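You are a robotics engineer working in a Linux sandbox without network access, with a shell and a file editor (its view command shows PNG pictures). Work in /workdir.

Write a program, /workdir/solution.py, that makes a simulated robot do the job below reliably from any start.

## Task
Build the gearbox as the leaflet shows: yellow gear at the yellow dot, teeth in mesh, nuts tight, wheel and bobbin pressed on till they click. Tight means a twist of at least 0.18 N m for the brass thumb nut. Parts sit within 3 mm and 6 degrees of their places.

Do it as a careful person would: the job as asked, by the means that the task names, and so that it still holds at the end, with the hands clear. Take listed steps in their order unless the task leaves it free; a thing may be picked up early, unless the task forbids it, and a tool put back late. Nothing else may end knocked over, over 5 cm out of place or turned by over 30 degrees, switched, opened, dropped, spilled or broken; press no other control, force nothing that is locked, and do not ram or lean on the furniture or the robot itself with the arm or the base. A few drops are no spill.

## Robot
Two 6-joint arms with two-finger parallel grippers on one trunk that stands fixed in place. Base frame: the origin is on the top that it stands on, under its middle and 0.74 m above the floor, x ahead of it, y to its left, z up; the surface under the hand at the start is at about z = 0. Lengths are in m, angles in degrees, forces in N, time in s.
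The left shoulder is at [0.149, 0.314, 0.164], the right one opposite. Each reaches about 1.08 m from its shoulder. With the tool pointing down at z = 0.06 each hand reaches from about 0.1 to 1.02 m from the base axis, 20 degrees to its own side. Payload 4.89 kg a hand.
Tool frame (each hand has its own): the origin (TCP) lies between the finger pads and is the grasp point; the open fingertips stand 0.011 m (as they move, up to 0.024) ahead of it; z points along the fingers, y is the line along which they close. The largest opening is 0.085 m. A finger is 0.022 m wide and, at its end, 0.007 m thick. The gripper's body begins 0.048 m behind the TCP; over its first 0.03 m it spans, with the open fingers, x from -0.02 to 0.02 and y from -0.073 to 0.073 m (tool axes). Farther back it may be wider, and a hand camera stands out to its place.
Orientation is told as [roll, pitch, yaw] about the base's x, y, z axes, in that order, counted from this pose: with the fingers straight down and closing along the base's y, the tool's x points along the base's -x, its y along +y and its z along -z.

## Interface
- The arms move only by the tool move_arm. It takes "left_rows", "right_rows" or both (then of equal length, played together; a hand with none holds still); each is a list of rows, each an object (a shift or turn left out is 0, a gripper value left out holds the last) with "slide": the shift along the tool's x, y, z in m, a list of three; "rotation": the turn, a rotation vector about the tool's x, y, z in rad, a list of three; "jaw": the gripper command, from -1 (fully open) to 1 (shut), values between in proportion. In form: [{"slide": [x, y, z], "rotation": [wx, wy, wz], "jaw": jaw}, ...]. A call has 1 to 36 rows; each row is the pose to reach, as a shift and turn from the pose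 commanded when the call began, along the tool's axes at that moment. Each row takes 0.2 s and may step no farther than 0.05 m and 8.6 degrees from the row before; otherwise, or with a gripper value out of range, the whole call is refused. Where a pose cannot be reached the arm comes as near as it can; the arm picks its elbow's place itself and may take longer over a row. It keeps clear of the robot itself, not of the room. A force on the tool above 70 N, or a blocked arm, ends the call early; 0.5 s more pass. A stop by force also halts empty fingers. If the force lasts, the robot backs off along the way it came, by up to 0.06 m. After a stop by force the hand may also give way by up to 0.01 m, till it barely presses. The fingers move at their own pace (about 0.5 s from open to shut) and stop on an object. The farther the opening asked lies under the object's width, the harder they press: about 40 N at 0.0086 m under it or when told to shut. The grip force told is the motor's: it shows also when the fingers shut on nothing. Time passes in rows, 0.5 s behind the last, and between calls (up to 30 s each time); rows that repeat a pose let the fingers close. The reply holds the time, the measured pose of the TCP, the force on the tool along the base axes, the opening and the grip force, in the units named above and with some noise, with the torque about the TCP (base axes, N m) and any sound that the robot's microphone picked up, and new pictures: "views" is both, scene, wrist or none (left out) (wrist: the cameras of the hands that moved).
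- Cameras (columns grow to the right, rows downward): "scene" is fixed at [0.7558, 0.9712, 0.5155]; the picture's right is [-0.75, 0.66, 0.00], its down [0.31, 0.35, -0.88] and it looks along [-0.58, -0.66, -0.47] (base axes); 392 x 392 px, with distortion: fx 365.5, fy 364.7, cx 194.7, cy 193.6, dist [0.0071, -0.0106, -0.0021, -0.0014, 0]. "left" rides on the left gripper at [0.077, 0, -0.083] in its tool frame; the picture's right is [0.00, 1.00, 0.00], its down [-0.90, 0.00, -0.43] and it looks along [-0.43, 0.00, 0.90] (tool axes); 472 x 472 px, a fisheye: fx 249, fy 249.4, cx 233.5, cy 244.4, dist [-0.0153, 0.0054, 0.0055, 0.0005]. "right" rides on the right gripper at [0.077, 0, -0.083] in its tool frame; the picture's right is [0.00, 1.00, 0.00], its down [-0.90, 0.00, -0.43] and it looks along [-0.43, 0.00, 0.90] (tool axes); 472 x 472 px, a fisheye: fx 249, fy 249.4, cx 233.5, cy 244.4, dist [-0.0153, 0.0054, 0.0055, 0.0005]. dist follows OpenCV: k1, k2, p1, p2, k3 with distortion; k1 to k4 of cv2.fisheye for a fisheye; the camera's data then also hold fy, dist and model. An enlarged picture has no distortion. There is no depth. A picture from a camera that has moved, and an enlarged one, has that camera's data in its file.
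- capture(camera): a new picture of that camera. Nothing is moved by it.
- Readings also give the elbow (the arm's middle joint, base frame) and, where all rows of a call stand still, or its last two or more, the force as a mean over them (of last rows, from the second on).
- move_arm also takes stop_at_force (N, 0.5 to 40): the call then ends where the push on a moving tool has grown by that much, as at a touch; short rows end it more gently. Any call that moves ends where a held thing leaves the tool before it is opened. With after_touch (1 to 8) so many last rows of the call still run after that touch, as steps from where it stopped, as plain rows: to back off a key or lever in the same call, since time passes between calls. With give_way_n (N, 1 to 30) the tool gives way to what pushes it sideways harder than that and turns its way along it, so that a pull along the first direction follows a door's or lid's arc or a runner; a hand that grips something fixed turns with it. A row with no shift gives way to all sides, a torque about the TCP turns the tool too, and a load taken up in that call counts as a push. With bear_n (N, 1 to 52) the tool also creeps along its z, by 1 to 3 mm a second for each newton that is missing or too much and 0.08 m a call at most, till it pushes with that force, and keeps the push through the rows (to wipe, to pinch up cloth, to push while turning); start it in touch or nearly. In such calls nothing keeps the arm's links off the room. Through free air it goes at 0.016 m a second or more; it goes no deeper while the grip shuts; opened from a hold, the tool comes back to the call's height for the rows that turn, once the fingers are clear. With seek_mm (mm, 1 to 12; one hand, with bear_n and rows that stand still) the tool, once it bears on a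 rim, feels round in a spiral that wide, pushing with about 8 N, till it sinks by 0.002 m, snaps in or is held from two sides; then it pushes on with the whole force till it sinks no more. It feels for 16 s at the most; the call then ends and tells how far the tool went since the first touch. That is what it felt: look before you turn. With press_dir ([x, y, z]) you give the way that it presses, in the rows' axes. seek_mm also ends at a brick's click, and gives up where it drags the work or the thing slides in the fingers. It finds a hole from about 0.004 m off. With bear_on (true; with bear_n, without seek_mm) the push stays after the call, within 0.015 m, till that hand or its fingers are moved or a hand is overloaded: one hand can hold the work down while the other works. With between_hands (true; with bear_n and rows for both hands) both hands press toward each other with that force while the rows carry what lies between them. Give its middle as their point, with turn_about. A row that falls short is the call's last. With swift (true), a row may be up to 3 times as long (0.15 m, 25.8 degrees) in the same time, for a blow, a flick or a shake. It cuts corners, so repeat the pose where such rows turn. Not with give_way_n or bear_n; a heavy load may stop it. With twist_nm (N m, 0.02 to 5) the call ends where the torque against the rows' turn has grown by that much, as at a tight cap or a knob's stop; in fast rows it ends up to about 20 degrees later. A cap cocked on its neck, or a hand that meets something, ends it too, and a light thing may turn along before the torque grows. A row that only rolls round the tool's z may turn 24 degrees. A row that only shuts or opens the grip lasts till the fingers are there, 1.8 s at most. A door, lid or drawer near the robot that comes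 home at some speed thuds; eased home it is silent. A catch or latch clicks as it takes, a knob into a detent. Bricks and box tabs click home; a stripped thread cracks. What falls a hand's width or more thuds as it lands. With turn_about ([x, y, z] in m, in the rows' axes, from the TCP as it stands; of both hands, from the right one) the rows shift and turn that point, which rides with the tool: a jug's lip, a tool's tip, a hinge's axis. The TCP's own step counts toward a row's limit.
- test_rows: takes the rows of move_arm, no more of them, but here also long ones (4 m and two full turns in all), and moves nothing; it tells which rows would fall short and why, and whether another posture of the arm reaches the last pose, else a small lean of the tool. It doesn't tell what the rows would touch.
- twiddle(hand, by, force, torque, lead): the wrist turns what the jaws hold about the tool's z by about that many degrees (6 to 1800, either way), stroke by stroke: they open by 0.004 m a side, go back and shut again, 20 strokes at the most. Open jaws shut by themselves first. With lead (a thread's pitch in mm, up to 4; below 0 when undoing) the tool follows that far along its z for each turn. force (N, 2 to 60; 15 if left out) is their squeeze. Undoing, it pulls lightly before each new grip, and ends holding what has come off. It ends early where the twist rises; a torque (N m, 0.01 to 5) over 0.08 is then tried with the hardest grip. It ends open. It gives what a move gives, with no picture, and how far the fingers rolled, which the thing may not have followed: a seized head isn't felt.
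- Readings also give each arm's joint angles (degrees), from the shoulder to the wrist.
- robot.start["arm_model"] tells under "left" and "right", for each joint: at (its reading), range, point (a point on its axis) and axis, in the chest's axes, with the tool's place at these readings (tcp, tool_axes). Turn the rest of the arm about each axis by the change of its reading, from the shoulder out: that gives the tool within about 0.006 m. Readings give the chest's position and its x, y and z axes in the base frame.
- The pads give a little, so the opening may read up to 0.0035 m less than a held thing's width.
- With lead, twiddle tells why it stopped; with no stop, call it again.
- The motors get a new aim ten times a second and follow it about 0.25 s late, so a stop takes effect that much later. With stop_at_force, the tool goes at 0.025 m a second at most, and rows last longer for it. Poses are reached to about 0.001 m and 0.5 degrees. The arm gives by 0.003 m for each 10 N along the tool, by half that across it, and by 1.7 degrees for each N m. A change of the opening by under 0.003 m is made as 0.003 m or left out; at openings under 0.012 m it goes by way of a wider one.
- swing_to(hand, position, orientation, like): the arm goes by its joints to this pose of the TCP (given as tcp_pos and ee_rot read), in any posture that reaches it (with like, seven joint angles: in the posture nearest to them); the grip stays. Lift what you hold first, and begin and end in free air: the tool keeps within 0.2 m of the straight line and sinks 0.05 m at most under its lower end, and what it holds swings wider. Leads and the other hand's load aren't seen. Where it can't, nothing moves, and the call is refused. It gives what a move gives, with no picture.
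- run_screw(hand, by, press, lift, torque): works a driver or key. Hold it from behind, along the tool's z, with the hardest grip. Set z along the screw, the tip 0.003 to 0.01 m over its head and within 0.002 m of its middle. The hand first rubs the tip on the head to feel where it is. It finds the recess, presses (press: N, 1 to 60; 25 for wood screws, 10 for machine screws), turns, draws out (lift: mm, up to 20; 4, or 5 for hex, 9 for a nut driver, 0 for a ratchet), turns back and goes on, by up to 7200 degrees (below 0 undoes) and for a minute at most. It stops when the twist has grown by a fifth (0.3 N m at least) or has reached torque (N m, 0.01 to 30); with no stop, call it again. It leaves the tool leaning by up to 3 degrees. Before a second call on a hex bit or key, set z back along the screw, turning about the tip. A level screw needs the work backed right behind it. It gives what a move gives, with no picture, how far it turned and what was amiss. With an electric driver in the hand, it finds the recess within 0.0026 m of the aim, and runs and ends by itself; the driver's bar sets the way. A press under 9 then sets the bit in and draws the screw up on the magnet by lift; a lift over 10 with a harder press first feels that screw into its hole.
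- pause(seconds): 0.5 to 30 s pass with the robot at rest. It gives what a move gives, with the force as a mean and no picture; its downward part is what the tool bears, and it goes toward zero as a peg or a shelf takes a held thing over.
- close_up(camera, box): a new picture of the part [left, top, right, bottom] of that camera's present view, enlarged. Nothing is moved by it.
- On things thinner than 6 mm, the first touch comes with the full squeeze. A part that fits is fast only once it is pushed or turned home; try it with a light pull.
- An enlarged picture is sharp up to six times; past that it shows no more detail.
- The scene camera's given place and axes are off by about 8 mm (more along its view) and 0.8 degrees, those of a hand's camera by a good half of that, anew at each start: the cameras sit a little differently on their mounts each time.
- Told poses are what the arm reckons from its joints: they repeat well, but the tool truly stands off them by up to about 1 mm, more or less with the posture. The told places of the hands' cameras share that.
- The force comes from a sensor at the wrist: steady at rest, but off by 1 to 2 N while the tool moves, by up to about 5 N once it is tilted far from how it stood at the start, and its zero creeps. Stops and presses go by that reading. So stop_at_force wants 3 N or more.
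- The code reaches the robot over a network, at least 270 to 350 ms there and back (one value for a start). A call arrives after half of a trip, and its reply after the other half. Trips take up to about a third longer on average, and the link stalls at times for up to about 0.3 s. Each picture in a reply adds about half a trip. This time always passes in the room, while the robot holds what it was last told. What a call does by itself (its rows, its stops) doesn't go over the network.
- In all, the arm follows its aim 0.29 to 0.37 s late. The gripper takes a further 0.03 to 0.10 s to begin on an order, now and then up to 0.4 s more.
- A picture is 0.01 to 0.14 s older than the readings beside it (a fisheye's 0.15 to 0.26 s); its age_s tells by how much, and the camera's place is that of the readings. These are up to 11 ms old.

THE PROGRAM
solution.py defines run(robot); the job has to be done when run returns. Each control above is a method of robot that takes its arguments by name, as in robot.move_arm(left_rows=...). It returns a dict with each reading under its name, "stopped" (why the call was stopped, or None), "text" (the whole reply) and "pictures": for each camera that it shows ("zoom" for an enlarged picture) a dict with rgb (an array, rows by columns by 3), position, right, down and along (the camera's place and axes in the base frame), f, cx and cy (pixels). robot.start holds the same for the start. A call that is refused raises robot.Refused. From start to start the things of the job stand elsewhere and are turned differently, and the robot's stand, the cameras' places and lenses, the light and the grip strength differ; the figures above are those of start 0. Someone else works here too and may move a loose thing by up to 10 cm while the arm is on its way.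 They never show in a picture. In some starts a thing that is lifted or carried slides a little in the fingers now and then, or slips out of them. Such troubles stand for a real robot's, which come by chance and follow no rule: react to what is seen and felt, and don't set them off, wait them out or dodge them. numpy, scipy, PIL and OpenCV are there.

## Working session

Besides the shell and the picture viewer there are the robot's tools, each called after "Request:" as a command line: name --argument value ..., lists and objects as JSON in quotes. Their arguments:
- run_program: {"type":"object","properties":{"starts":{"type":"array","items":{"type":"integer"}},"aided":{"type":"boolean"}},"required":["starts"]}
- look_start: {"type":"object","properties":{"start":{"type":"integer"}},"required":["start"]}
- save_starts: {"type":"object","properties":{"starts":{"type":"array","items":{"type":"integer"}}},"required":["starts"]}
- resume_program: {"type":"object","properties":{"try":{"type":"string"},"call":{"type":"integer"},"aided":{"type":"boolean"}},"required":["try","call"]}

Start 0 reads:
time: 0.0
left_tcp_pos: [0.4033, 0.532, 0.3346]
left_ee_rot: [0.0, 0.0, -0.1]
left_force: [0.0, 0.0, 0.0]
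left_wrist_torque: [0.0, 0.0, 0.0]
left_finger_gap: 0.0853
left_finger_force: 0.0
left_joint angles: [-39.9, -21.6, 0.0, 109.0, 87.4, 90.0, -39.9]
left_elbow: [-0.0551, 0.314, 0.5589]
right_tcp_pos: [0.3809, 0.0748, 0.3427]
right_ee_rot: [0.0, -0.1, 0.0]
right_force: [0.0, 0.0, 0.0]
right_wrist_torque: [0.0, 0.0, 0.0]
right_finger_gap: 0.0853
right_finger_force: 0.1
right_joint angles: [43.9, 11.2, 0.0, 78.3, 89.5, 90.1, 43.9]
right_elbow: [0.114, -0.3581, 0.5808]
chest position: [0.0, -0.0001, 0.1639]
chest axes: [[1.0, 0.0, 0.0], [0.0, 1.0, 0.0], [0.0, 0.0, 1.0]]
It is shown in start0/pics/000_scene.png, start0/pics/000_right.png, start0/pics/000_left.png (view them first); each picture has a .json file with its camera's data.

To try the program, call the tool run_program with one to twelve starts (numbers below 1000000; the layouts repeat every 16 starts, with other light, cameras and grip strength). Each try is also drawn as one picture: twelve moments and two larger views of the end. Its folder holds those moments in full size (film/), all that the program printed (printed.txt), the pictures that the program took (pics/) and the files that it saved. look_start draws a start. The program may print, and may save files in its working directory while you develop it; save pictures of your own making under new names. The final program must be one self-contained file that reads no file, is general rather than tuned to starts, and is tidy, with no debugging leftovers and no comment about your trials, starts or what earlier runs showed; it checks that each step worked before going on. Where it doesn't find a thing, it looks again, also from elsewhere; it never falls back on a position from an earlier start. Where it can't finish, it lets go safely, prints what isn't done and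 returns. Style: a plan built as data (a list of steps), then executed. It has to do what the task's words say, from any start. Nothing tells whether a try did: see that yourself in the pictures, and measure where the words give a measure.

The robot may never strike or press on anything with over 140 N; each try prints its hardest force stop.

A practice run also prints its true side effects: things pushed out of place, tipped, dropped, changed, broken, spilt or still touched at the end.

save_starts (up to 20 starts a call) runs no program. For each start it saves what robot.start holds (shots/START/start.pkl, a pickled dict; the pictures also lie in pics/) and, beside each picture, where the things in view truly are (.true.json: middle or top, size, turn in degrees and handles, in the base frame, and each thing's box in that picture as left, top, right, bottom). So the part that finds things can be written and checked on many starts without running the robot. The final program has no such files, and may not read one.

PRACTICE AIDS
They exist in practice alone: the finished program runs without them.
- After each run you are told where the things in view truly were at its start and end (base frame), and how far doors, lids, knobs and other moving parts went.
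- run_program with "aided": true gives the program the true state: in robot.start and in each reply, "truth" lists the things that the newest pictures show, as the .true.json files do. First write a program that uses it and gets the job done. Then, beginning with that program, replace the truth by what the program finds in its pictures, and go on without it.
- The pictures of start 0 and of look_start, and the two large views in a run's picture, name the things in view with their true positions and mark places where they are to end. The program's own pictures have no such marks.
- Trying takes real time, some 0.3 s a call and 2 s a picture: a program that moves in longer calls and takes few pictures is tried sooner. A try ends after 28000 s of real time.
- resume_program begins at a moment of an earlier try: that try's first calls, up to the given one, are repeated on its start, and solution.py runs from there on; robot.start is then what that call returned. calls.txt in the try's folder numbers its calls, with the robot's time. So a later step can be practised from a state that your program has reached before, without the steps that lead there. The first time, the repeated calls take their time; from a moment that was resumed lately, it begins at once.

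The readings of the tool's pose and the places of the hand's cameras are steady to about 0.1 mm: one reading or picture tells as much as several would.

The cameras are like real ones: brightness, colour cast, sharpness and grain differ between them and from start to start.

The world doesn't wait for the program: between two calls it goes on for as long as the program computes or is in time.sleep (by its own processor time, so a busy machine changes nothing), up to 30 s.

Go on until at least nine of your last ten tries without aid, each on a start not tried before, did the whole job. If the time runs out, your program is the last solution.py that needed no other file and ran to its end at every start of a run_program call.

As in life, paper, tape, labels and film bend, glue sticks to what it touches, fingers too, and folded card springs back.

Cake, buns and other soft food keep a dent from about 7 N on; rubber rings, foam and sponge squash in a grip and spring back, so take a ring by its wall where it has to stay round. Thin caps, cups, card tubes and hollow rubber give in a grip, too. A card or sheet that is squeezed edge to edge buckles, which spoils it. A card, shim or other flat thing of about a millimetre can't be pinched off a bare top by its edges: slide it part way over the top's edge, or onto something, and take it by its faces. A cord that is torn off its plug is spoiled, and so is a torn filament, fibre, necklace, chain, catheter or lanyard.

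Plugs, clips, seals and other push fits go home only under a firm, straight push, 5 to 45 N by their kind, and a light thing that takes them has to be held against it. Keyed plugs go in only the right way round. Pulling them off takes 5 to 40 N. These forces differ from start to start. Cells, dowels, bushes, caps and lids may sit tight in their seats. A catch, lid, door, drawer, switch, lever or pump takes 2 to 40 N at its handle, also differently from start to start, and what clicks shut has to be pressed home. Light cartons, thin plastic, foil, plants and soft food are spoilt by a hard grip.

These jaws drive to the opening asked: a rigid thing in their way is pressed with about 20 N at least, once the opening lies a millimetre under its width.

```bash
cd /workdir; ls -laR . | head -50; cat start0/pics/*.json; nproc; free -g; python3 -c "import sys,cv2,scipy,numpy;print(sys.version,cv2.__version__,scipy.__version__,numpy.__version__)"
```

```text
.:
total 16
drwxr-xr-x  4 agent agent 4096 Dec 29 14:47 .
drwxr-xr-x 22 root  root  4096 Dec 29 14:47 ..
drwxr-xr-x  2 agent agent 4096 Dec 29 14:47 pics
drwxr-xr-x  3 agent agent 4096 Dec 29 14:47 start0

./pics:
total 8
drwxr-xr-x 2 agent agent 4096 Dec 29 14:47 .
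drwxr-xr-x 4 agent agent 4096 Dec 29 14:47 ..

./start0:
total 12
drwxr-xr-x 3 agent agent 4096 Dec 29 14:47 .
drwxr-xr-x 4 agent agent 4096 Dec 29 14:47 ..
drwxr-xr-x 2 agent agent 4096 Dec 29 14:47 pics

./start0/pics:
total 988
drwxr-xr-x 2 agent agent   4096 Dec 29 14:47 .
drwxr-xr-x 3 agent agent   4096 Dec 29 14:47 ..
-rw-r--r-- 1 agent agent    270 Jan  1  1970 000_left.json
-rw-r--r-- 1 agent agent 368936 Jan  1  1970 000_left.png
-rw-r--r-- 1 agent agent    271 Jan  1  1970 000_right.json
-rw-r--r-- 1 agent agent 343844 Jan  1  1970 000_right.png
-rw-r--r-- 1 agent agent    278 Jan  1  1970 000_scene.json
-rw-r--r-- 1 agent agent 272910 Jan  1  1970 000_scene.png
{"position": [0.3271, 0.5311, 0.4187], "right": [0.0003, 1.0, -0.0015], "down": [0.903, 0.0004, 0.4296], "along": [0.4296, -0.0016, -0.903], "f": 249.0, "cx": 233.5, "cy": 244.4, "fy": 249.4, "dist": [-0.0153, 0.0054, 0.0055, 0.0005], "model": "fisheye", "age_s": 0.182}{"position": [0.3032, 0.0737, 0.4245], "right": [-0.001, 1.0, -0.001], "down": [0.9022, 0.0014, 0.4313], "along": [0.4313, -0.0006, -0.9022], "f": 249.0, "cx": 233.5, "cy": 244.4, "fy": 249.4, "dist": [-0.0153, 0.0054, 0.0055, 0.0005], "model": "fisheye", "age_s": 0.253}{"position": [0.7558, 0.9712, 0.5155], "right": [-0.7493, 0.6622, 0.0], "down": [0.3118, 0.3528, -0.8822], "along": [-0.5842, -0.6611, -0.4708], "f": 365.5, "cx": 194.7, "cy": 193.6, "fy": 364.7, "dist": [0.0071, -0.0106, -0.0021, -0.0014, 0], "model": "radial", "age_s": 0.101}2
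               total        used        free      shared  buff/cache   available
Mem:               3           0           3           0           0           3
Swap:              0           0           0
3.13.15 (main, Aug  5 2026, 12:25:43) [GCC 15.3.0] 4.12.0 1.16.1 2.3.5
```

View /workdir/start0/pics/000_scene.png

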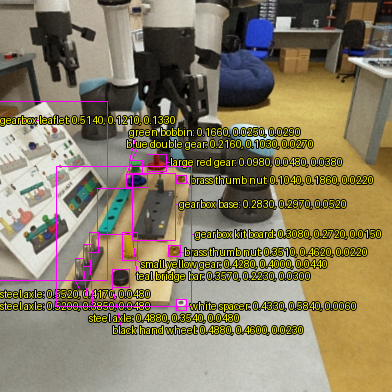

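View /workdir/start0/pics/000_right.png

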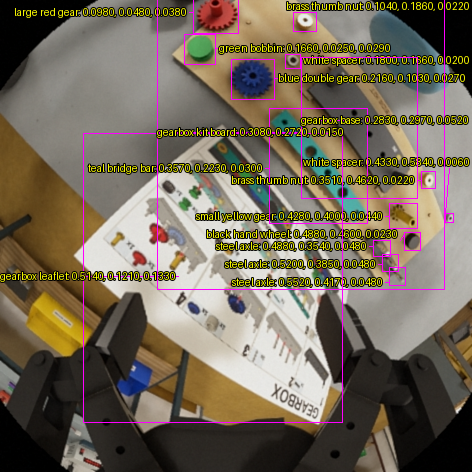

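View /workdir/start0/pics/000_left.png

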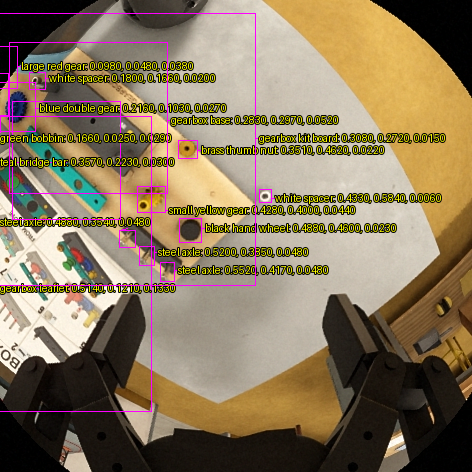

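Request:
save_starts --starts '[0,1,2,3,4,5,6,7,8,9,10,11,12,13,14,15]'

```text
shots/0: start.pkl, pics/000_scene.true.json, pics/000_right.true.json, pics/000_left.true.json
shots/1: start.pkl, pics/000_scene.true.json, pics/000_right.true.json, pics/000_left.true.json
shots/2: start.pkl, pics/000_scene.true.json, pics/000_right.true.json, pics/000_left.true.json
shots/3: start.pkl, pics/000_scene.true.json, pics/000_right.true.json, pics/000_left.true.json
shots/4: start.pkl, pics/000_scene.true.json, pics/000_right.true.json, pics/000_left.true.json
shots/5: start.pkl, pics/000_scene.true.json, pics/000_right.true.json, pics/000_left.true.json
shots/6: start.pkl, pics/000_scene.true.json, pics/000_right.true.json, pics/000_left.true.json
shots/7: start.pkl, pics/000_scene.true.json, pics/000_right.true.json, pics/000_left.true.json
shots/8: start.pkl, pics/000_scene.true.json, pics/000_right.true.json, pics/000_left.true.json
start 9: the simulator could not run this start; take another
shots/10: start.pkl, pics/000_scene.true.json, pics/000_right.true.json, pics/000_left.true.json
shots/11: start.pkl, pics/000_scene.true.json, pics/000_right.true.json, pics/000_left.true.json
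shots/12: start.pkl, pics/000_scene.true.json, pics/000_right.true.json, pics/000_left.true.json
shots/13: start.pkl, pics/000_scene.true.json, pics/000_right.true.json, pics/000_left.true.json
shots/14: start.pkl, pics/000_scene.true.json, pics/000_right.true.json, pics/000_left.true.json
shots/15: start.pkl, pics/000_scene.true.json, pics/000_right.true.json, pics/000_left.true.json
```

```bash
cd /workdir; ls -R shots/0; cat shots/0/pics/000_scene.true.json; echo; python3 -c "
import pickle
d=pickle.load(open('shots/0/start.pkl','rb'))
for k,v in d.items():
    if k=='pictures':
        for c,p in v.items(): print(c,{a:(b if a!='rgb' else b.shape) for a,b in p.items()})
    else: print(k,repr(v))
"
```

```text
shots/0:
pics
start.pkl

shots/0/pics:
000_left.json
000_left.png
000_left.true.json
000_right.json
000_right.png
000_right.true.json
000_scene.json
000_scene.png
000_scene.true.json
{"time_s": 0.0, "things": [{"name": "steel axle", "centre": [0.552, 0.417, 0.048], "size": [0.01, 0.01, 0.06], "yaw": -135.0, "tilt": 0, "foot_top_z": [0.018, 0.078], "box": [75, 258, 83, 280]}, {"name": "steel axle", "centre": [0.52, 0.385, 0.048], "size": [0.01, 0.01, 0.06], "yaw": -135.0, "tilt": 0, "foot_top_z": [0.018, 0.078], "box": [83, 244, 91, 266]}, {"name": "steel axle", "centre": [0.488, 0.354, 0.048], "size": [0.01, 0.01, 0.06], "yaw": -135.0, "tilt": 0, "foot_top_z": [0.018, 0.078], "box": [89, 232, 98, 252]}, {"name": "small yellow gear", "centre": [0.428, 0.4, 0.044], "size": [0.035, 0.034, 0.059], "yaw": -135.0, "tilt": 0, "foot_top_z": [0.014, 0.073], "box": [122, 232, 137, 260]}, {"name": "blue double gear", "centre": [0.216, 0.103, 0.027], "size": [0.064, 0.064, 0.026], "yaw": -135.0, "tilt": 0, "foot_top_z": [0.014, 0.04], "box": [126, 174, 147, 187]}, {"name":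 "white spacer", "centre": [0.18, 0.166, 0.02], "size": [0.018, 0.017, 0.012], "yaw": -135.0, "tilt": 0, "foot_top_z": [0.014, 0.026]}, {"name": "white spacer", "centre": [0.433, 0.584, 0.006], "size": [0.018, 0.017, 0.012], "yaw": 28.0, "tilt": 0, "foot_top_z": [0.0, 0.012], "box": [176, 299, 186, 310]}, {"name": "large red gear", "centre": [0.098, 0.048, 0.038], "size": [0.064, 0.064, 0.047], "yaw": 135.0, "tilt": 0, "foot_top_z": [0.014, 0.061], "box": [147, 154, 166, 171]}, {"name": "teal bridge bar", "centre": [0.357, 0.223, 0.03], "size": [0.228, 0.032, 0.008], "yaw": -135.0, "tilt": 0, "foot_top_z": [0.026, 0.034], "box": [97, 188, 132, 234]}, {"name": "brass thumb nut", "centre": [0.351, 0.462, 0.022], "size": [0.026, 0.025, 0.016], "yaw": -62.0, "tilt": 0, "foot_top_z": [0.014, 0.03], "box": [168, 245, 180, 256]}, {"name": "brass thumb nut", "centre": [0.104, 0.186, 0.022], "size": [0.026, 0.025, 0.016], "yaw": -167.0, "tilt": 0, "foot_top_z": [0.014, 0.03], "box": [176, 175, 186, 183]}, {"name": "black hand wheel", "centre": [0.488, 0.46, 0.023], "size": [0.034, 0.034, 0.018], "yaw": -135.0, "tilt": 0, "foot_top_z": [0.014, 0.032], "box": [112, 269, 129, 287]}, {"name": "green bobbin", "centre": [0.166, 0.025, 0.029], "size": [0.038, 0.038, 0.03], "yaw": -135.0, "tilt": 0, "foot_top_z": [0.014, 0.044], "box": [129, 160, 142, 173]}, {"name": "gearbox leaflet", "centre": [0.514, 0.121, 0.133], "size": [0.42, 0.193, 0.265], "yaw": -139.0, "tilt": 0, "foot_top_z": [0.0, 0.265], "box": [-9, 101, 107, 280]}, {"name": "gearbox kit board", "centre": [0.308, 0.272, 0.015], "size": [0.62, 0.22, 0.03], "yaw": -135.0, "tilt": 0, "foot_top_z": [0.0, 0.03], "box": [56, 166, 191, 306]}, {"name": "gearbox base", "centre": [0.283, 0.297, 0.052], "size": [0.228, 0.076, 0.076], "yaw":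 -135.0, "tilt": 0, "foot_top_z": [0.014, 0.09], "box": [132, 173, 175, 240]}]}
stopped None
text 'time: 0.0\nleft_tcp_pos: [0.4033, 0.532, 0.3346]\nleft_ee_rot: [0.0, 0.0, -0.1]\nleft_force: [0.0, 0.0, 0.0]\nleft_wrist_torque: [0.0, 0.0, 0.0]\nleft_finger_gap: 0.0853\nleft_finger_force: 0.0\nleft_joint angles: [-39.9, -21.6, 0.0, 109.0, 87.4, 90.0, -39.9]\nleft_elbow: [-0.0551, 0.314, 0.5589]\nright_tcp_pos: [0.3809, 0.0748, 0.3427]\nright_ee_rot: [0.0, -0.1, 0.0]\nright_force: [0.0, 0.0, 0.0]\nright_wrist_torque: [0.0, 0.0, 0.0]\nright_finger_gap: 0.0853\nright_finger_force: 0.1\nright_joint angles: [43.9, 11.2, 0.0, 78.3, 89.5, 90.1, 43.9]\nright_elbow: [0.114, -0.3581, 0.5808]\nchest position: [0.0, -0.0001, 0.1639]\nchest axes: [[1.0, 0.0, 0.0], [0.0, 1.0, 0.0], [0.0, 0.0, 1.0]]'
time 0.0
left_tcp_pos [0.4033, 0.532, 0.3346]
left_ee_rot [0.0, 0.0, -0.1]
left_force [0.0, 0.0, 0.0]
left_wrist_torque [0.0, 0.0, 0.0]
left_finger_gap 0.0853
left_finger_force 0.0
left_joint angles [-39.9, -21.6, 0.0, 109.0, 87.4, 90.0, -39.9]
left_elbow [-0.0551, 0.314, 0.5589]
right_tcp_pos [0.3809, 0.0748, 0.3427]
right_ee_rot [0.0, -0.1, 0.0]
right_force [0.0, 0.0, 0.0]
right_wrist_torque [0.0, 0.0, 0.0]
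right_finger_gap 0.0853
right_finger_force 0.1
right_joint angles [43.9, 11.2, 0.0, 78.3, 89.5, 90.1, 43.9]
right_elbow [0.114, -0.3581, 0.5808]
chest position [0.0, -0.0001, 0.1639]
chest axes [[1.0, 0.0, 0.0], [0.0, 1.0, 0.0], [0.0, 0.0, 1.0]]
scene {'position': array([0.7558, 0.9712, 0.5155]), 'right': array([-0.7493,  0.6622,  0.    ]), 'down': array([ 0.3118,  0.3528, -0.8822]), 'along': array([-0.5842, -0.6611, -0.4708]), 'f': 365.5, 'cx': 194.7, 'cy': 193.6, 'fy': 364.7, 'dist': array([ 0.0071, -0.0106, -0.0021, -0.0014,  0.    ]), 'model': 'radial', 'age_s': 0.101, 'rgb': (392, 392, 3)}
right {'position': array([0.3032, 0.0737, 0.4245]), 'right': array([-0.001,  1.   , -0.001]), 'down': array([0.9022, 0.0014, 0.4313]), 'along': array([ 4.313e-01, -6.000e-04, -9.022e-01]), 'f': 249.0, 'cx': 233.5, 'cy': 244.4, 'fy': 249.4, 'dist': array([-0.0153,  0.0054,  0.0055,  0.0005]), 'model': 'fisheye', 'age_s': 0.253, 'rgb': (472, 472, 3)}
left {'position': array([0.3271, 0.5311, 0.4187]), 'right': array([ 3.0e-04,  1.0e+00, -1.5e-03]), 'down': array([9.030e-01, 4.000e-04, 4.296e-01]), 'along': array([ 0.4296, -0.0016, -0.903 ]), 'f': 249.0, 'cx': 233.5, 'cy': 244.4, 'fy': 249.4, 'dist': array([-0.0153,  0.0054,  0.0055,  0.0005]), 'model': 'fisheye', 'age_s': 0.182, 'rgb': (472, 472, 3)}
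arm_model {'left': {'at': [-39.85, -21.57, 0.0, 109.01, 87.38, 89.99, -39.92], 'range': [[-170.0, 170.0], [-95.0, 112.0], [0.0, 0.0], [2.0, 164.0], [-66.0, 273.0], [-170.0, 170.0], [-175.0, 175.0]], 'point': [[0.06, 0.42, 0.0], [0.1484, 0.3141, 0.0], [0.1484, 0.3141, 0.0], [-0.0555, 0.3145, 0.3953], [0.2452, 0.5655, 0.4128], [0.3265, 0.468, 0.4128], [0.4033, 0.532, 0.3127]], 'axis': [[0.0, 0.0, -1.0], [-0.6408, 0.7677, 0.0], [0.0, 0.0, 0.0], [-0.6408, 0.7677, 0.0], [0.6408, -0.7677, 0.0], [0.7677, 0.6408, -0.0009], [0.0005, 0.0007, 1.0]], 'slides': [False, False, False, False, False, False, False], 'tcp': [0.4032, 0.5319, 0.1707], 'tool_axes': [[-1.0, 0.0012, 0.0005], [0.0012, 1.0, -0.0007], [-0.0005, -0.0007, -1.0]]}, 'right': {'at': [43.93, 11.15, 0.0, 78.31, 89.49, 90.07, 43.91], 'range': [[-170.0, 170.0], [-95.0, 112.0], [0.0, 0.0], [2.0, 164.0], [-66.0, 273.0], [-170.0, 170.0], [-175.0, 175.0]], 'point': [[0.06, -0.42, 0.0], [-0.0357, -0.3206, 0.0], [-0.0357, -0.3206, 0.0], [0.1143, -0.3579, 0.417], [0.3967, -0.086, 0.4207], [0.3086, 0.0055, 0.4207], [0.3807, 0.0748, 0.3208]], 'axis': [[0.0, 0.0, 1.0], [-0.6937, 0.7202, 0.0], [0.0, 0.0, 0.0], [-0.6937, 0.7202, 0.0], [0.6937, -0.7202, 0.0], [-0.7202, -0.6937, -0.0005], [0.0012, -0.0005, -1.0]], 'slides': [False, False, False, False, False, False, False], 'tcp': [0.3809, 0.0747, 0.1787], 'tool_axes': [[-1.0, -0.0003, -0.0012], [-0.0003, 1.0, -0.0005], [0.0012, -0.0005, -1.0]]}}
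```

```bash
cd /workdir; cat > montage.py <<'E'
import sys,cv2,numpy as np
def montage(files,out,cols=3,size=472,labels=None):
    ims=[]
    for i,f in enumerate(files):
        im=cv2.imread(f) if isinstance(f,str) else f
        im=cv2.resize(im,(size,size),interpolation=cv2.INTER_CUBIC if im.shape[0]<size else cv2.INTER_AREA)
        if labels: cv2.putText(im,str(labels[i]),(5,20),0,0.6,(0,255,255),2)
        ims.append(im)
    while len(ims)%cols: ims.append(np.zeros_like(ims[0]))
    cv2.imwrite(out,np.vstack([np.hstack(ims[i:i+cols]) for i in range(0,len(ims),cols)]))
if __name__=='__main__':
    import os
    out=sys.argv[1];cols=int(sys.argv[2]);size=int(sys.argv[3]);fs=sys.argv[4:]
    montage(fs,out,cols,size,[os.path.basename(f)[:-4] for f in fs])
E
python3 - <<'E'
import json,glob,pickle,numpy as np
from montage import montage
S=[0,1,2,3,4,5,6,7,8,10,11,12,13,14,15]
for s in S:
    d=pickle.load(open(f'shots/{s}/start.pkl','rb'))
    T={}
    for c in ['scene','left','right']:
        for t in json.load(open(f'shots/{s}/pics/000_{c}.true.json'))['things']:
            T[(t['name'],tuple(t['centre']))]=t
    b=[t for t in T.values() if t['name']=='gearbox kit board'][0]
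    a=np.radians(b['yaw']);R=np.array([[np.cos(a),np.sin(a)],[-np.sin(a),np.cos(a)]])
    print('START',s,'board',b['centre'],b['yaw'],b['size'],'L',d['left_tcp_pos'],d['left_ee_rot'],'R',d['right_tcp_pos'],d['right_ee_rot'],d['chest position'], d['scene']['position'] if 'scene' in d else d['pictures']['scene']['position'])
    for t in sorted(T.values(),key=lambda t:t['name']):
        if t is b: continue
        p=R@(np.array(t['centre'][:2])-b['centre'][:2])
        print('    %-20s'%t['name'],np.round(p*1000),t['foot_top_z'],t['size'],(t['yaw']-b['yaw']+180)%360-180,t['tilt'])
for k in range(0,15,5):
    fs=[f'shots/{s}/pics/000_{c}.png' for c in ['scene','left','right'] for s in S[k:k+5]]
    montage(fs,f'pics/m{k}.png',5,400,[s for c in range(3) for s in S[k:k+5]])
E
```

```text
START 0 board [0.308, 0.272, 0.015] -135.0 [0.62, 0.22, 0.03] L [0.4033, 0.532, 0.3346] [0.0, 0.0, -0.1] R [0.3809, 0.0748, 0.3427] [0.0, -0.1, 0.0] [0.0, -0.0001, 0.1639] [0.7558 0.9712 0.5155]
    black hand wheel     [-260.   -6.] [0.014, 0.032] [0.034, 0.034, 0.018] 0.0 0
    blue double gear     [185.  54.] [0.014, 0.04] [0.064, 0.064, 0.026] 0.0 0
    brass thumb nut      [-165. -104.] [0.014, 0.03] [0.026, 0.025, 0.016] 73.0 0
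    brass thumb nut      [205. -83.] [0.014, 0.03] [0.026, 0.025, 0.016] -32.0 0
    gearbox base         [  0. -35.] [0.014, 0.09] [0.228, 0.076, 0.076] 0.0 0
    gearbox leaflet      [-39. 252.] [0.0, 0.265] [0.42, 0.193, 0.265] -4.0 0
    green bobbin         [275.  74.] [0.014, 0.044] [0.038, 0.038, 0.03] 0.0 0
    large red gear       [307.  10.] [0.014, 0.061] [0.064, 0.064, 0.047] -90.0 0
    small yellow gear    [-175.   -6.] [0.014, 0.073] [0.035, 0.034, 0.059] 0.0 0
    steel axle           [-275.   70.] [0.018, 0.078] [0.01, 0.01, 0.06] 0.0 0
    steel axle           [-230.   70.] [0.018, 0.078] [0.01, 0.01, 0.06] 0.0 0
    steel axle           [-185.   69.] [0.018, 0.078] [0.01, 0.01, 0.06] 0.0 0
    teal bridge bar      [ 0. 69.] [0.026, 0.034] [0.228, 0.032, 0.008] 0.0 0
    white spacer         [165. -16.] [0.014, 0.026] [0.018, 0.017, 0.012] 0.0 0
    white spacer         [-309. -132.] [0.0, 0.012] [0.018, 0.017, 0.012] 163.0 0
START 1 board [0.308, 0.272, 0.015] -135.0 [0.62, 0.22, 0.03] L [0.5089, 0.5762, 0.3578] [0.0, 0.0, 0.0] R [0.3835, 0.0582, 0.314] [0.1, 0.0, 0.1] [-0.0002, -0.0, 0.1642] [0.5488 0.9863 0.6706]
    black hand wheel     [-260.   -6.] [0.014, 0.032] [0.034, 0.034, 0.018] 0.0 0
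    blue double gear     [208.  99.] [0.014, 0.04] [0.064, 0.064, 0.026] -5.0 0
    brass thumb nut      [-214. -156.] [0.0, 0.016] [0.026, 0.025, 0.016] 7.0 180
    brass thumb nut      [ 162. -100.] [0.014, 0.03] [0.026, 0.025, 0.016] 123.0 0
    gearbox base         [  0. -35.] [0.014, 0.09] [0.228, 0.076, 0.076] 0.0 0
    gearbox leaflet      [ 40. 261.] [0.0, 0.265] [0.42, 0.193, 0.265] 1.0 0
    green bobbin         [275.  74.] [0.014, 0.044] [0.038, 0.038, 0.03] 0.0 0
    large red gear       [303. -12.] [0.014, 0.061] [0.064, 0.064, 0.047] 171.0 0
    small yellow gear    [-175.   -6.] [0.014, 0.073] [0.035, 0.034, 0.059] 0.0 0
    steel axle           [-275.   70.] [0.018, 0.078] [0.01, 0.01, 0.06] 0.0 0
    steel axle           [-230.   70.] [0.018, 0.078] [0.01, 0.01, 0.06] 0.0 0
    steel axle           [-185.   69.] [0.018, 0.078] [0.01, 0.01, 0.06] 0.0 0
    teal bridge bar      [ 0. 69.] [0.026, 0.034] [0.228, 0.032, 0.008] 0.0 0
    white spacer         [ 167. -151.] [0.0, 0.012] [0.018, 0.017, 0.012] 160.0 0
    white spacer         [-311. -122.] [0.0, 0.012] [0.018, 0.017, 0.012] 171.0 0
START 2 board [0.293, -0.258, 0.015] -45.0 [0.62, 0.22, 0.03] L [0.4734, -0.0347, 0.3027] [0.0, -0.1, 0.0] R [0.4192, -0.5518, 0.2739] [0.0, 0.1, 0.1] [0.0001, -0.0001, 0.164] [ 0.7784 -1.0376  0.3432]
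    black hand wheel     [-260.   -5.] [0.014, 0.032] [0.034, 0.034, 0.018] 0.0 0
    blue double gear     [176.  91.] [0.014, 0.04] [0.064, 0.064, 0.026] 27.0 0
    brass thumb nut      [-190. -120.] [-0.006, 0.03] [0.026, 0.025, 0.016] -120.0 60
    brass thumb nut      [155. -56.] [0.014, 0.03] [0.026, 0.025, 0.016] -5.0 0
    gearbox base         [  1. -35.] [0.014, 0.09] [0.228, 0.076, 0.076] 0.0 0
    gearbox leaflet      [-13. 263.] [0.0, 0.265] [0.42, 0.193, 0.265] 4.0 0
    green bobbin         [275.  76.] [0.014, 0.044] [0.038, 0.038, 0.03] 0.0 0
    large red gear       [329. -39.] [-0.003, 0.066] [0.064, 0.064, 0.047] 103.0 19
    small yellow gear    [-175.   -5.] [0.014, 0.073] [0.035, 0.034, 0.059] 0.0 0
    steel axle           [-274.   71.] [0.018, 0.078] [0.01, 0.01, 0.06] 0.0 0
    steel axle           [-230.   70.] [0.018, 0.078] [0.01, 0.01, 0.06] 0.0 0
    steel axle           [-185.   70.] [0.018, 0.078] [0.01, 0.01, 0.06] 0.0 0
    teal bridge bar      [ 1. 70.] [0.026, 0.034] [0.228, 0.032, 0.008] 0.0 0
    white spacer         [ 153. -118.] [0.0, 0.012] [0.018, 0.017, 0.012] 114.0 0
    white spacer         [-267. -107.] [0.014, 0.026] [0.018, 0.017, 0.012] -126.0 0
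START 3 board [0.293, -0.258, 0.015] -45.0 [0.62, 0.22, 0.03] L [0.3868, -0.0357, 0.3376] [0.0, 0.0, 0.0] R [0.4481, -0.6188, 0.3115] [-0.1, 0.0, 0.0] [0.0001, 0.0001, 0.164] [-0.0991 -0.0338  0.8363]
    black hand wheel     [-260.   -5.] [0.014, 0.032] [0.034, 0.034, 0.018] 0.0 0
    blue double gear     [185.  55.] [0.014, 0.04] [0.064, 0.064, 0.026] 0.0 0
    brass thumb nut      [-165.  -87.] [0.014, 0.03] [0.026, 0.025, 0.016] 127.0 0
    brass thumb nut      [ 158. -120.] [-0.006, 0.03] [0.026, 0.025, 0.016] -62.0 62
    gearbox base         [  1. -35.] [0.014, 0.09] [0.228, 0.076, 0.076] 0.0 0
    gearbox leaflet      [ 72. 270.] [0.0, 0.265] [0.42, 0.193, 0.265] 2.0 0
    green bobbin         [275.  76.] [0.014, 0.044] [0.038, 0.038, 0.03] 0.0 0
    large red gear       [243. -55.] [0.014, 0.061] [0.064, 0.064, 0.047] -63.0 0
    small yellow gear    [-175.   -5.] [0.014, 0.073] [0.035, 0.034, 0.059] 0.0 0
    steel axle           [-275.   70.] [0.018, 0.078] [0.01, 0.01, 0.06] 0.0 0
    steel axle           [-230.   70.] [0.018, 0.078] [0.01, 0.01, 0.06] 0.0 0
    steel axle           [-185.   70.] [0.018, 0.078] [0.01, 0.01, 0.06] 0.0 0
    teal bridge bar      [ 1. 70.] [0.026, 0.034] [0.228, 0.032, 0.008] 0.0 0
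    white spacer         [ 151. -157.] [0.0, 0.012] [0.018, 0.017, 0.012] 97.0 0
    white spacer         [-231.  -94.] [0.014, 0.026] [0.018, 0.017, 0.012] -103.0 0
START 4 board [0.293, -0.258, 0.015] -45.0 [0.62, 0.22, 0.03] L [0.3831, -0.0633, 0.3413] [0.0, 0.0, 0.0] R [0.4129, -0.4415, 0.3038] [-0.2, 0.1, 0.4] [0.0001, -0.0001, 0.1641] [ 0.4524 -1.1146  0.3258]
    black hand wheel     [-260.   -5.] [0.014, 0.032] [0.034, 0.034, 0.018] 0.0 0
    blue double gear     [185.  91.] [0.014, 0.04] [0.064, 0.064, 0.026] -105.0 0
    brass thumb nut      [-231. -132.] [-0.004, 0.029] [0.026, 0.025, 0.016] 7.0 90
    brass thumb nut      [182. -95.] [0.014, 0.03] [0.026, 0.025, 0.016] 65.0 0
    gearbox base         [  1. -35.] [0.014, 0.09] [0.228, 0.076, 0.076] 0.0 0
    gearbox leaflet      [ 17. 257.] [0.0, 0.265] [0.42, 0.193, 0.265] -1.0 0
    green bobbin         [275.  76.] [0.014, 0.044] [0.038, 0.038, 0.03] 0.0 0
    large red gear       [262. -15.] [0.014, 0.061] [0.064, 0.064, 0.047] 0.0 0
    small yellow gear    [-175.   -5.] [0.014, 0.073] [0.035, 0.034, 0.059] 0.0 0
    steel axle           [-275.   70.] [0.018, 0.078] [0.01, 0.01, 0.06] 0.0 0
    steel axle           [-230.   70.] [0.018, 0.078] [0.01, 0.01, 0.06] 0.0 0
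    steel axle           [-185.   70.] [0.018, 0.078] [0.01, 0.01, 0.06] 0.0 0
    teal bridge bar      [ 1. 70.] [0.026, 0.034] [0.228, 0.032, 0.008] 0.0 0
    white spacer         [ 164. -158.] [0.0, 0.012] [0.018, 0.017, 0.012] -92.0 0
    white spacer         [-262. -127.] [-0.004, 0.021] [0.018, 0.017, 0.012] -175.0 90
START 5 board [0.293, -0.258, 0.015] -45.0 [0.62, 0.22, 0.03] L [0.3844, -0.0572, 0.339] [0.0, 0.0, 0.0] R [0.4551, -0.5052, 0.3334] [0.0, 0.0, 0.1] [0.0, -0.0, 0.164] [ 0.5965 -1.3804  0.5467]
    black hand wheel     [-260.   -5.] [0.014, 0.032] [0.034, 0.034, 0.018] 0.0 0
    blue double gear     [185.  55.] [0.014, 0.04] [0.064, 0.064, 0.026] 0.0 0
    brass thumb nut      [-183.  -90.] [0.014, 0.03] [0.026, 0.025, 0.016] 10.0 0
    brass thumb nut      [201. -68.] [0.014, 0.03] [0.026, 0.025, 0.016] 118.0 0
    gearbox base         [  1. -35.] [0.014, 0.09] [0.228, 0.076, 0.076] 0.0 0
    gearbox leaflet      [-63. 267.] [0.0, 0.265] [0.42, 0.193, 0.265] -2.0 0
    green bobbin         [275.  76.] [0.014, 0.044] [0.038, 0.038, 0.03] 0.0 0
    large red gear       [262. -15.] [0.014, 0.061] [0.064, 0.064, 0.047] 0.0 0
    small yellow gear    [-175.   -5.] [0.014, 0.073] [0.035, 0.034, 0.059] 0.0 0
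    steel axle           [-275.   70.] [0.018, 0.078] [0.01, 0.01, 0.06] 0.0 0
    steel axle           [-230.   70.] [0.018, 0.078] [0.01, 0.01, 0.06] 0.0 0
    steel axle           [-185.   70.] [0.018, 0.078] [0.01, 0.01, 0.06] 0.0 0
    teal bridge bar      [ 1. 70.] [0.026, 0.034] [0.228, 0.032, 0.008] 0.0 0
    white spacer         [ 194. -153.] [0.0, 0.012] [0.018, 0.017, 0.012] 109.0 0
    white spacer         [-235. -119.] [0.0, 0.012] [0.018, 0.017, 0.012] -32.0 0
START 6 board [0.293, -0.258, 0.015] -45.0 [0.62, 0.22, 0.03] L [0.3856, -0.0465, 0.348] [0.0, 0.0, 0.0] R [0.5264, -0.5923, 0.2933] [0.0, -0.1, 0.0] [-0.0001, 0.0, 0.164] [ 0.4759 -1.1568  0.3394]
    black hand wheel     [-260.   -5.] [0.014, 0.032] [0.034, 0.034, 0.018] 0.0 0
    blue double gear     [185.  55.] [0.014, 0.04] [0.064, 0.064, 0.026] 0.0 0
    brass thumb nut      [-168.  -95.] [0.014, 0.03] [0.026, 0.025, 0.016] 58.0 0
    brass thumb nut      [216. -93.] [0.014, 0.03] [0.026, 0.025, 0.016] 151.0 0
    gearbox base         [  1. -35.] [0.014, 0.09] [0.228, 0.076, 0.076] 0.0 0
    gearbox leaflet      [-23. 246.] [0.0, 0.265] [0.42, 0.193, 0.265] 2.0 0
    green bobbin         [275.  76.] [0.014, 0.044] [0.038, 0.038, 0.03] 0.0 0
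    large red gear       [262. -15.] [0.014, 0.061] [0.064, 0.064, 0.047] 0.0 0
    small yellow gear    [-175.   -5.] [0.014, 0.073] [0.035, 0.034, 0.059] 0.0 0
    steel axle           [-275.   70.] [0.018, 0.078] [0.01, 0.01, 0.06] 0.0 0
    steel axle           [-230.   70.] [0.018, 0.078] [0.01, 0.01, 0.06] 0.0 0
    steel axle           [-185.   70.] [0.018, 0.078] [0.01, 0.01, 0.06] 0.0 0
    teal bridge bar      [ 1. 70.] [0.026, 0.034] [0.228, 0.032, 0.008] 0.0 0
    white spacer         [ 209. -156.] [0.0, 0.012] [0.018, 0.017, 0.012] -142.0 0
    white spacer         [-231.  -97.] [0.014, 0.026] [0.018, 0.017, 0.012] 44.0 0
START 7 board [0.294, -0.258, 0.015] -45.0 [0.62, 0.22, 0.03] L [0.5591, -0.0458, 0.3079] [0.0, 0.0, 0.0] R [0.3515, -0.5352, 0.2562] [0.0, 0.0, 0.1] [0.0001, -0.0002, 0.164] [ 0.8454 -1.3004  0.4397]
    black hand wheel     [-260.   -6.] [0.014, 0.032] [0.034, 0.034, 0.018] 0.0 0
    blue double gear     [185.  54.] [0.014, 0.04] [0.064, 0.064, 0.026] 0.0 0
    brass thumb nut      [-207. -110.] [0.014, 0.03] [0.026, 0.025, 0.016] 115.0 0
    brass thumb nut      [ 245. -121.] [-0.006, 0.03] [0.026, 0.025, 0.016] -118.0 63
    gearbox base         [ -0. -35.] [0.014, 0.09] [0.228, 0.076, 0.076] 0.0 0
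    gearbox leaflet      [-112.  254.] [0.0, 0.265] [0.42, 0.193, 0.265] 9.0 0
    green bobbin         [274.  75.] [0.014, 0.044] [0.038, 0.038, 0.03] 0.0 0
    large red gear       [257. -50.] [0.014, 0.061] [0.064, 0.064, 0.047] -100.0 0
    small yellow gear    [-175.   -6.] [0.014, 0.073] [0.035, 0.034, 0.059] 0.0 0
    steel axle           [-276.   69.] [0.018, 0.078] [0.01, 0.01, 0.06] 0.0 0
    steel axle           [-231.   69.] [0.018, 0.078] [0.01, 0.01, 0.06] 0.0 0
    steel axle           [-185.   69.] [0.018, 0.078] [0.01, 0.01, 0.06] 0.0 0
    teal bridge bar      [ 0. 69.] [0.026, 0.034] [0.228, 0.032, 0.008] 0.0 0
    white spacer         [173. -50.] [0.014, 0.026] [0.018, 0.017, 0.012] 36.0 0
    white spacer         [-267.  -89.] [0.014, 0.026] [0.018, 0.017, 0.012] -112.0 0Traceback (most recent call last):
  File "<stdin>", line 10, in <module>
IndexError: list index out of range
```

View /workdir/pics/m0.png

```text
The path /workdir/pics/m0.png does not exist. Please provide a valid path.
```

```bash
cd /workdir; cat > lay.py <<'E'
import json,glob,pickle,numpy as np,sys
from montage import montage
S=[int(a) for a in sys.argv[1:]]
for s in S:
    d=pickle.load(open(f'shots/{s}/start.pkl','rb'))
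    T={}
    for c in ['scene','left','right']:
        for t in json.load(open(f'shots/{s}/pics/000_{c}.true.json'))['things']:
            T[(t['name'],tuple(t['centre']))]=t
    b=[t for t in T.values() if t['name']=='gearbox kit board']
    if not b:
        print('START',s,'no board'); 
        for t in T.values(): print('   ',t)
        continue
    b=b[0]
    a=np.radians(b['yaw']);R=np.array([[np.cos(a),np.sin(a)],[-np.sin(a),np.cos(a)]])
    print('START',s,'board',b['centre'],b['yaw'],'L',d['left_tcp_pos'],'R',d['right_tcp_pos'],d['scene']['position'])
    for t in sorted(T.values(),key=lambda t:t['name']):
        if t is b or t['name'] in('steel axle','teal bridge bar','black hand wheel','green bobbin','small yellow gear','gearbox base'): continue
        p=R@(np.array(t['centre'][:2])-b['centre'][:2])
        print('    %-20s'%t['name'],np.round(p*1000),t['foot_top_z'],(t['yaw']-b['yaw']+180)%360-180,t['tilt'])
E
python3 lay.py 8 10 11 12 13 14 15
python3 - <<'E'
from montage import montage
S=[0,1,2,3,4,5,6,7,8,10,11,12,13,14,15]
for k in range(0,15,5):
    fs=[f'shots/{s}/pics/000_{c}.png' for c in ['scene','left','right'] for s in S[k:k+5]]
    montage(fs,f'pics/m{k}.png',5,400,[s for c in range(3) for s in S[k:k+5]])
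E
```

```text
START 8 no board
    {'name': 'steel axle', 'centre': [0.148, -0.014, 0.048], 'size': [0.01, 0.01, 0.06], 'yaw': -45.0, 'tilt': 0, 'foot_top_z': [0.018, 0.078]}
    {'name': 'steel axle', 'centre': [0.18, -0.046, 0.048], 'size': [0.01, 0.01, 0.06], 'yaw': -45.0, 'tilt': 0, 'foot_top_z': [0.018, 0.078]}
    {'name': 'steel axle', 'centre': [0.212, -0.078, 0.048], 'size': [0.01, 0.01, 0.06], 'yaw': -45.0, 'tilt': 0, 'foot_top_z': [0.018, 0.078]}
    {'name': 'small yellow gear', 'centre': [0.166, -0.138, 0.044], 'size': [0.035, 0.034, 0.059], 'yaw': -45.0, 'tilt': 0, 'foot_top_z': [0.014, 0.073]}
    {'name': 'blue double gear', 'centre': [0.463, -0.35, 0.027], 'size': [0.064, 0.064, 0.026], 'yaw': -45.0, 'tilt': 0, 'foot_top_z': [0.014, 0.04], 'box': [361, 140, 403, 187]}
    {'name': 'white spacer', 'centre': [0.289, -0.476, 0.006], 'size': [0.018, 0.017, 0.012], 'yaw': -92.0, 'tilt': 0, 'foot_top_z': [0.0, 0.012], 'box': [299, 34, 318, 50]}
    {'name': 'white spacer', 'centre': [0.091, -0.134, 0.02], 'size': [0.018, 0.017, 0.012], 'yaw': 96.0, 'tilt': 0, 'foot_top_z': [0.014, 0.026]}
    {'name': 'large red gear', 'centre': [0.468, -0.454, 0.038], 'size': [0.064, 0.064, 0.047], 'yaw': -45.0, 'tilt': 0, 'foot_top_z': [0.014, 0.061], 'box': [299, 135, 346, 184]}
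    {'name': 'teal bridge bar', 'centre': [0.343, -0.209, 0.03], 'size': [0.228, 0.032, 0.008], 'yaw': -45.0, 'tilt': 0, 'foot_top_z': [0.026, 0.034], 'box': [379, 30, 507, 180]}
    {'name': 'brass thumb nut', 'centre': [0.111, -0.214, 0.022], 'size': [0.026, 0.025, 0.016], 'yaw': 131.0, 'tilt': 0, 'foot_top_z': [0.014, 0.03]}
    {'name': 'brass thumb nut', 'centre': [0.398, -0.498, 0.022], 'size': [0.026, 0.025, 0.016], 'yaw': 27.0, 'tilt': 0, 'foot_top_z': [0.014, 0.03], 'box': [284, 97, 308, 118]}
    {'name': 'black hand wheel', 'centre': [0.106, -0.078, 0.023], 'size': [0.034, 0.034, 0.018], 'yaw': -45.0, 'tilt': 0, 'foot_top_z': [0.014, 0.032]}
    {'name': 'green bobbin', 'centre': [0.541, -0.399, 0.029], 'size': [0.038, 0.038, 0.03], 'yaw': -45.0, 'tilt': 0, 'foot_top_z': [0.014, 0.044], 'box': [338, 196, 367, 227]}
    {'name': 'gearbox leaflet', 'centre': [0.431, -0.064, 0.133], 'size': [0.42, 0.193, 0.265], 'yaw': -46.0, 'tilt': 0, 'foot_top_z': [0.0, 0.265], 'box': [371, 48, 511, 353]}Traceback (most recent call last):
  File "/workdir/lay.py", line 17, in <module>
    print('START',s,'board',b['centre'],b['yaw'],'L',d['left_tcp_pos'],'R',d['right_tcp_pos'],d['scene']['position'])
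                                                                                              ~^^^^^^^^^
KeyError: 'scene'
```

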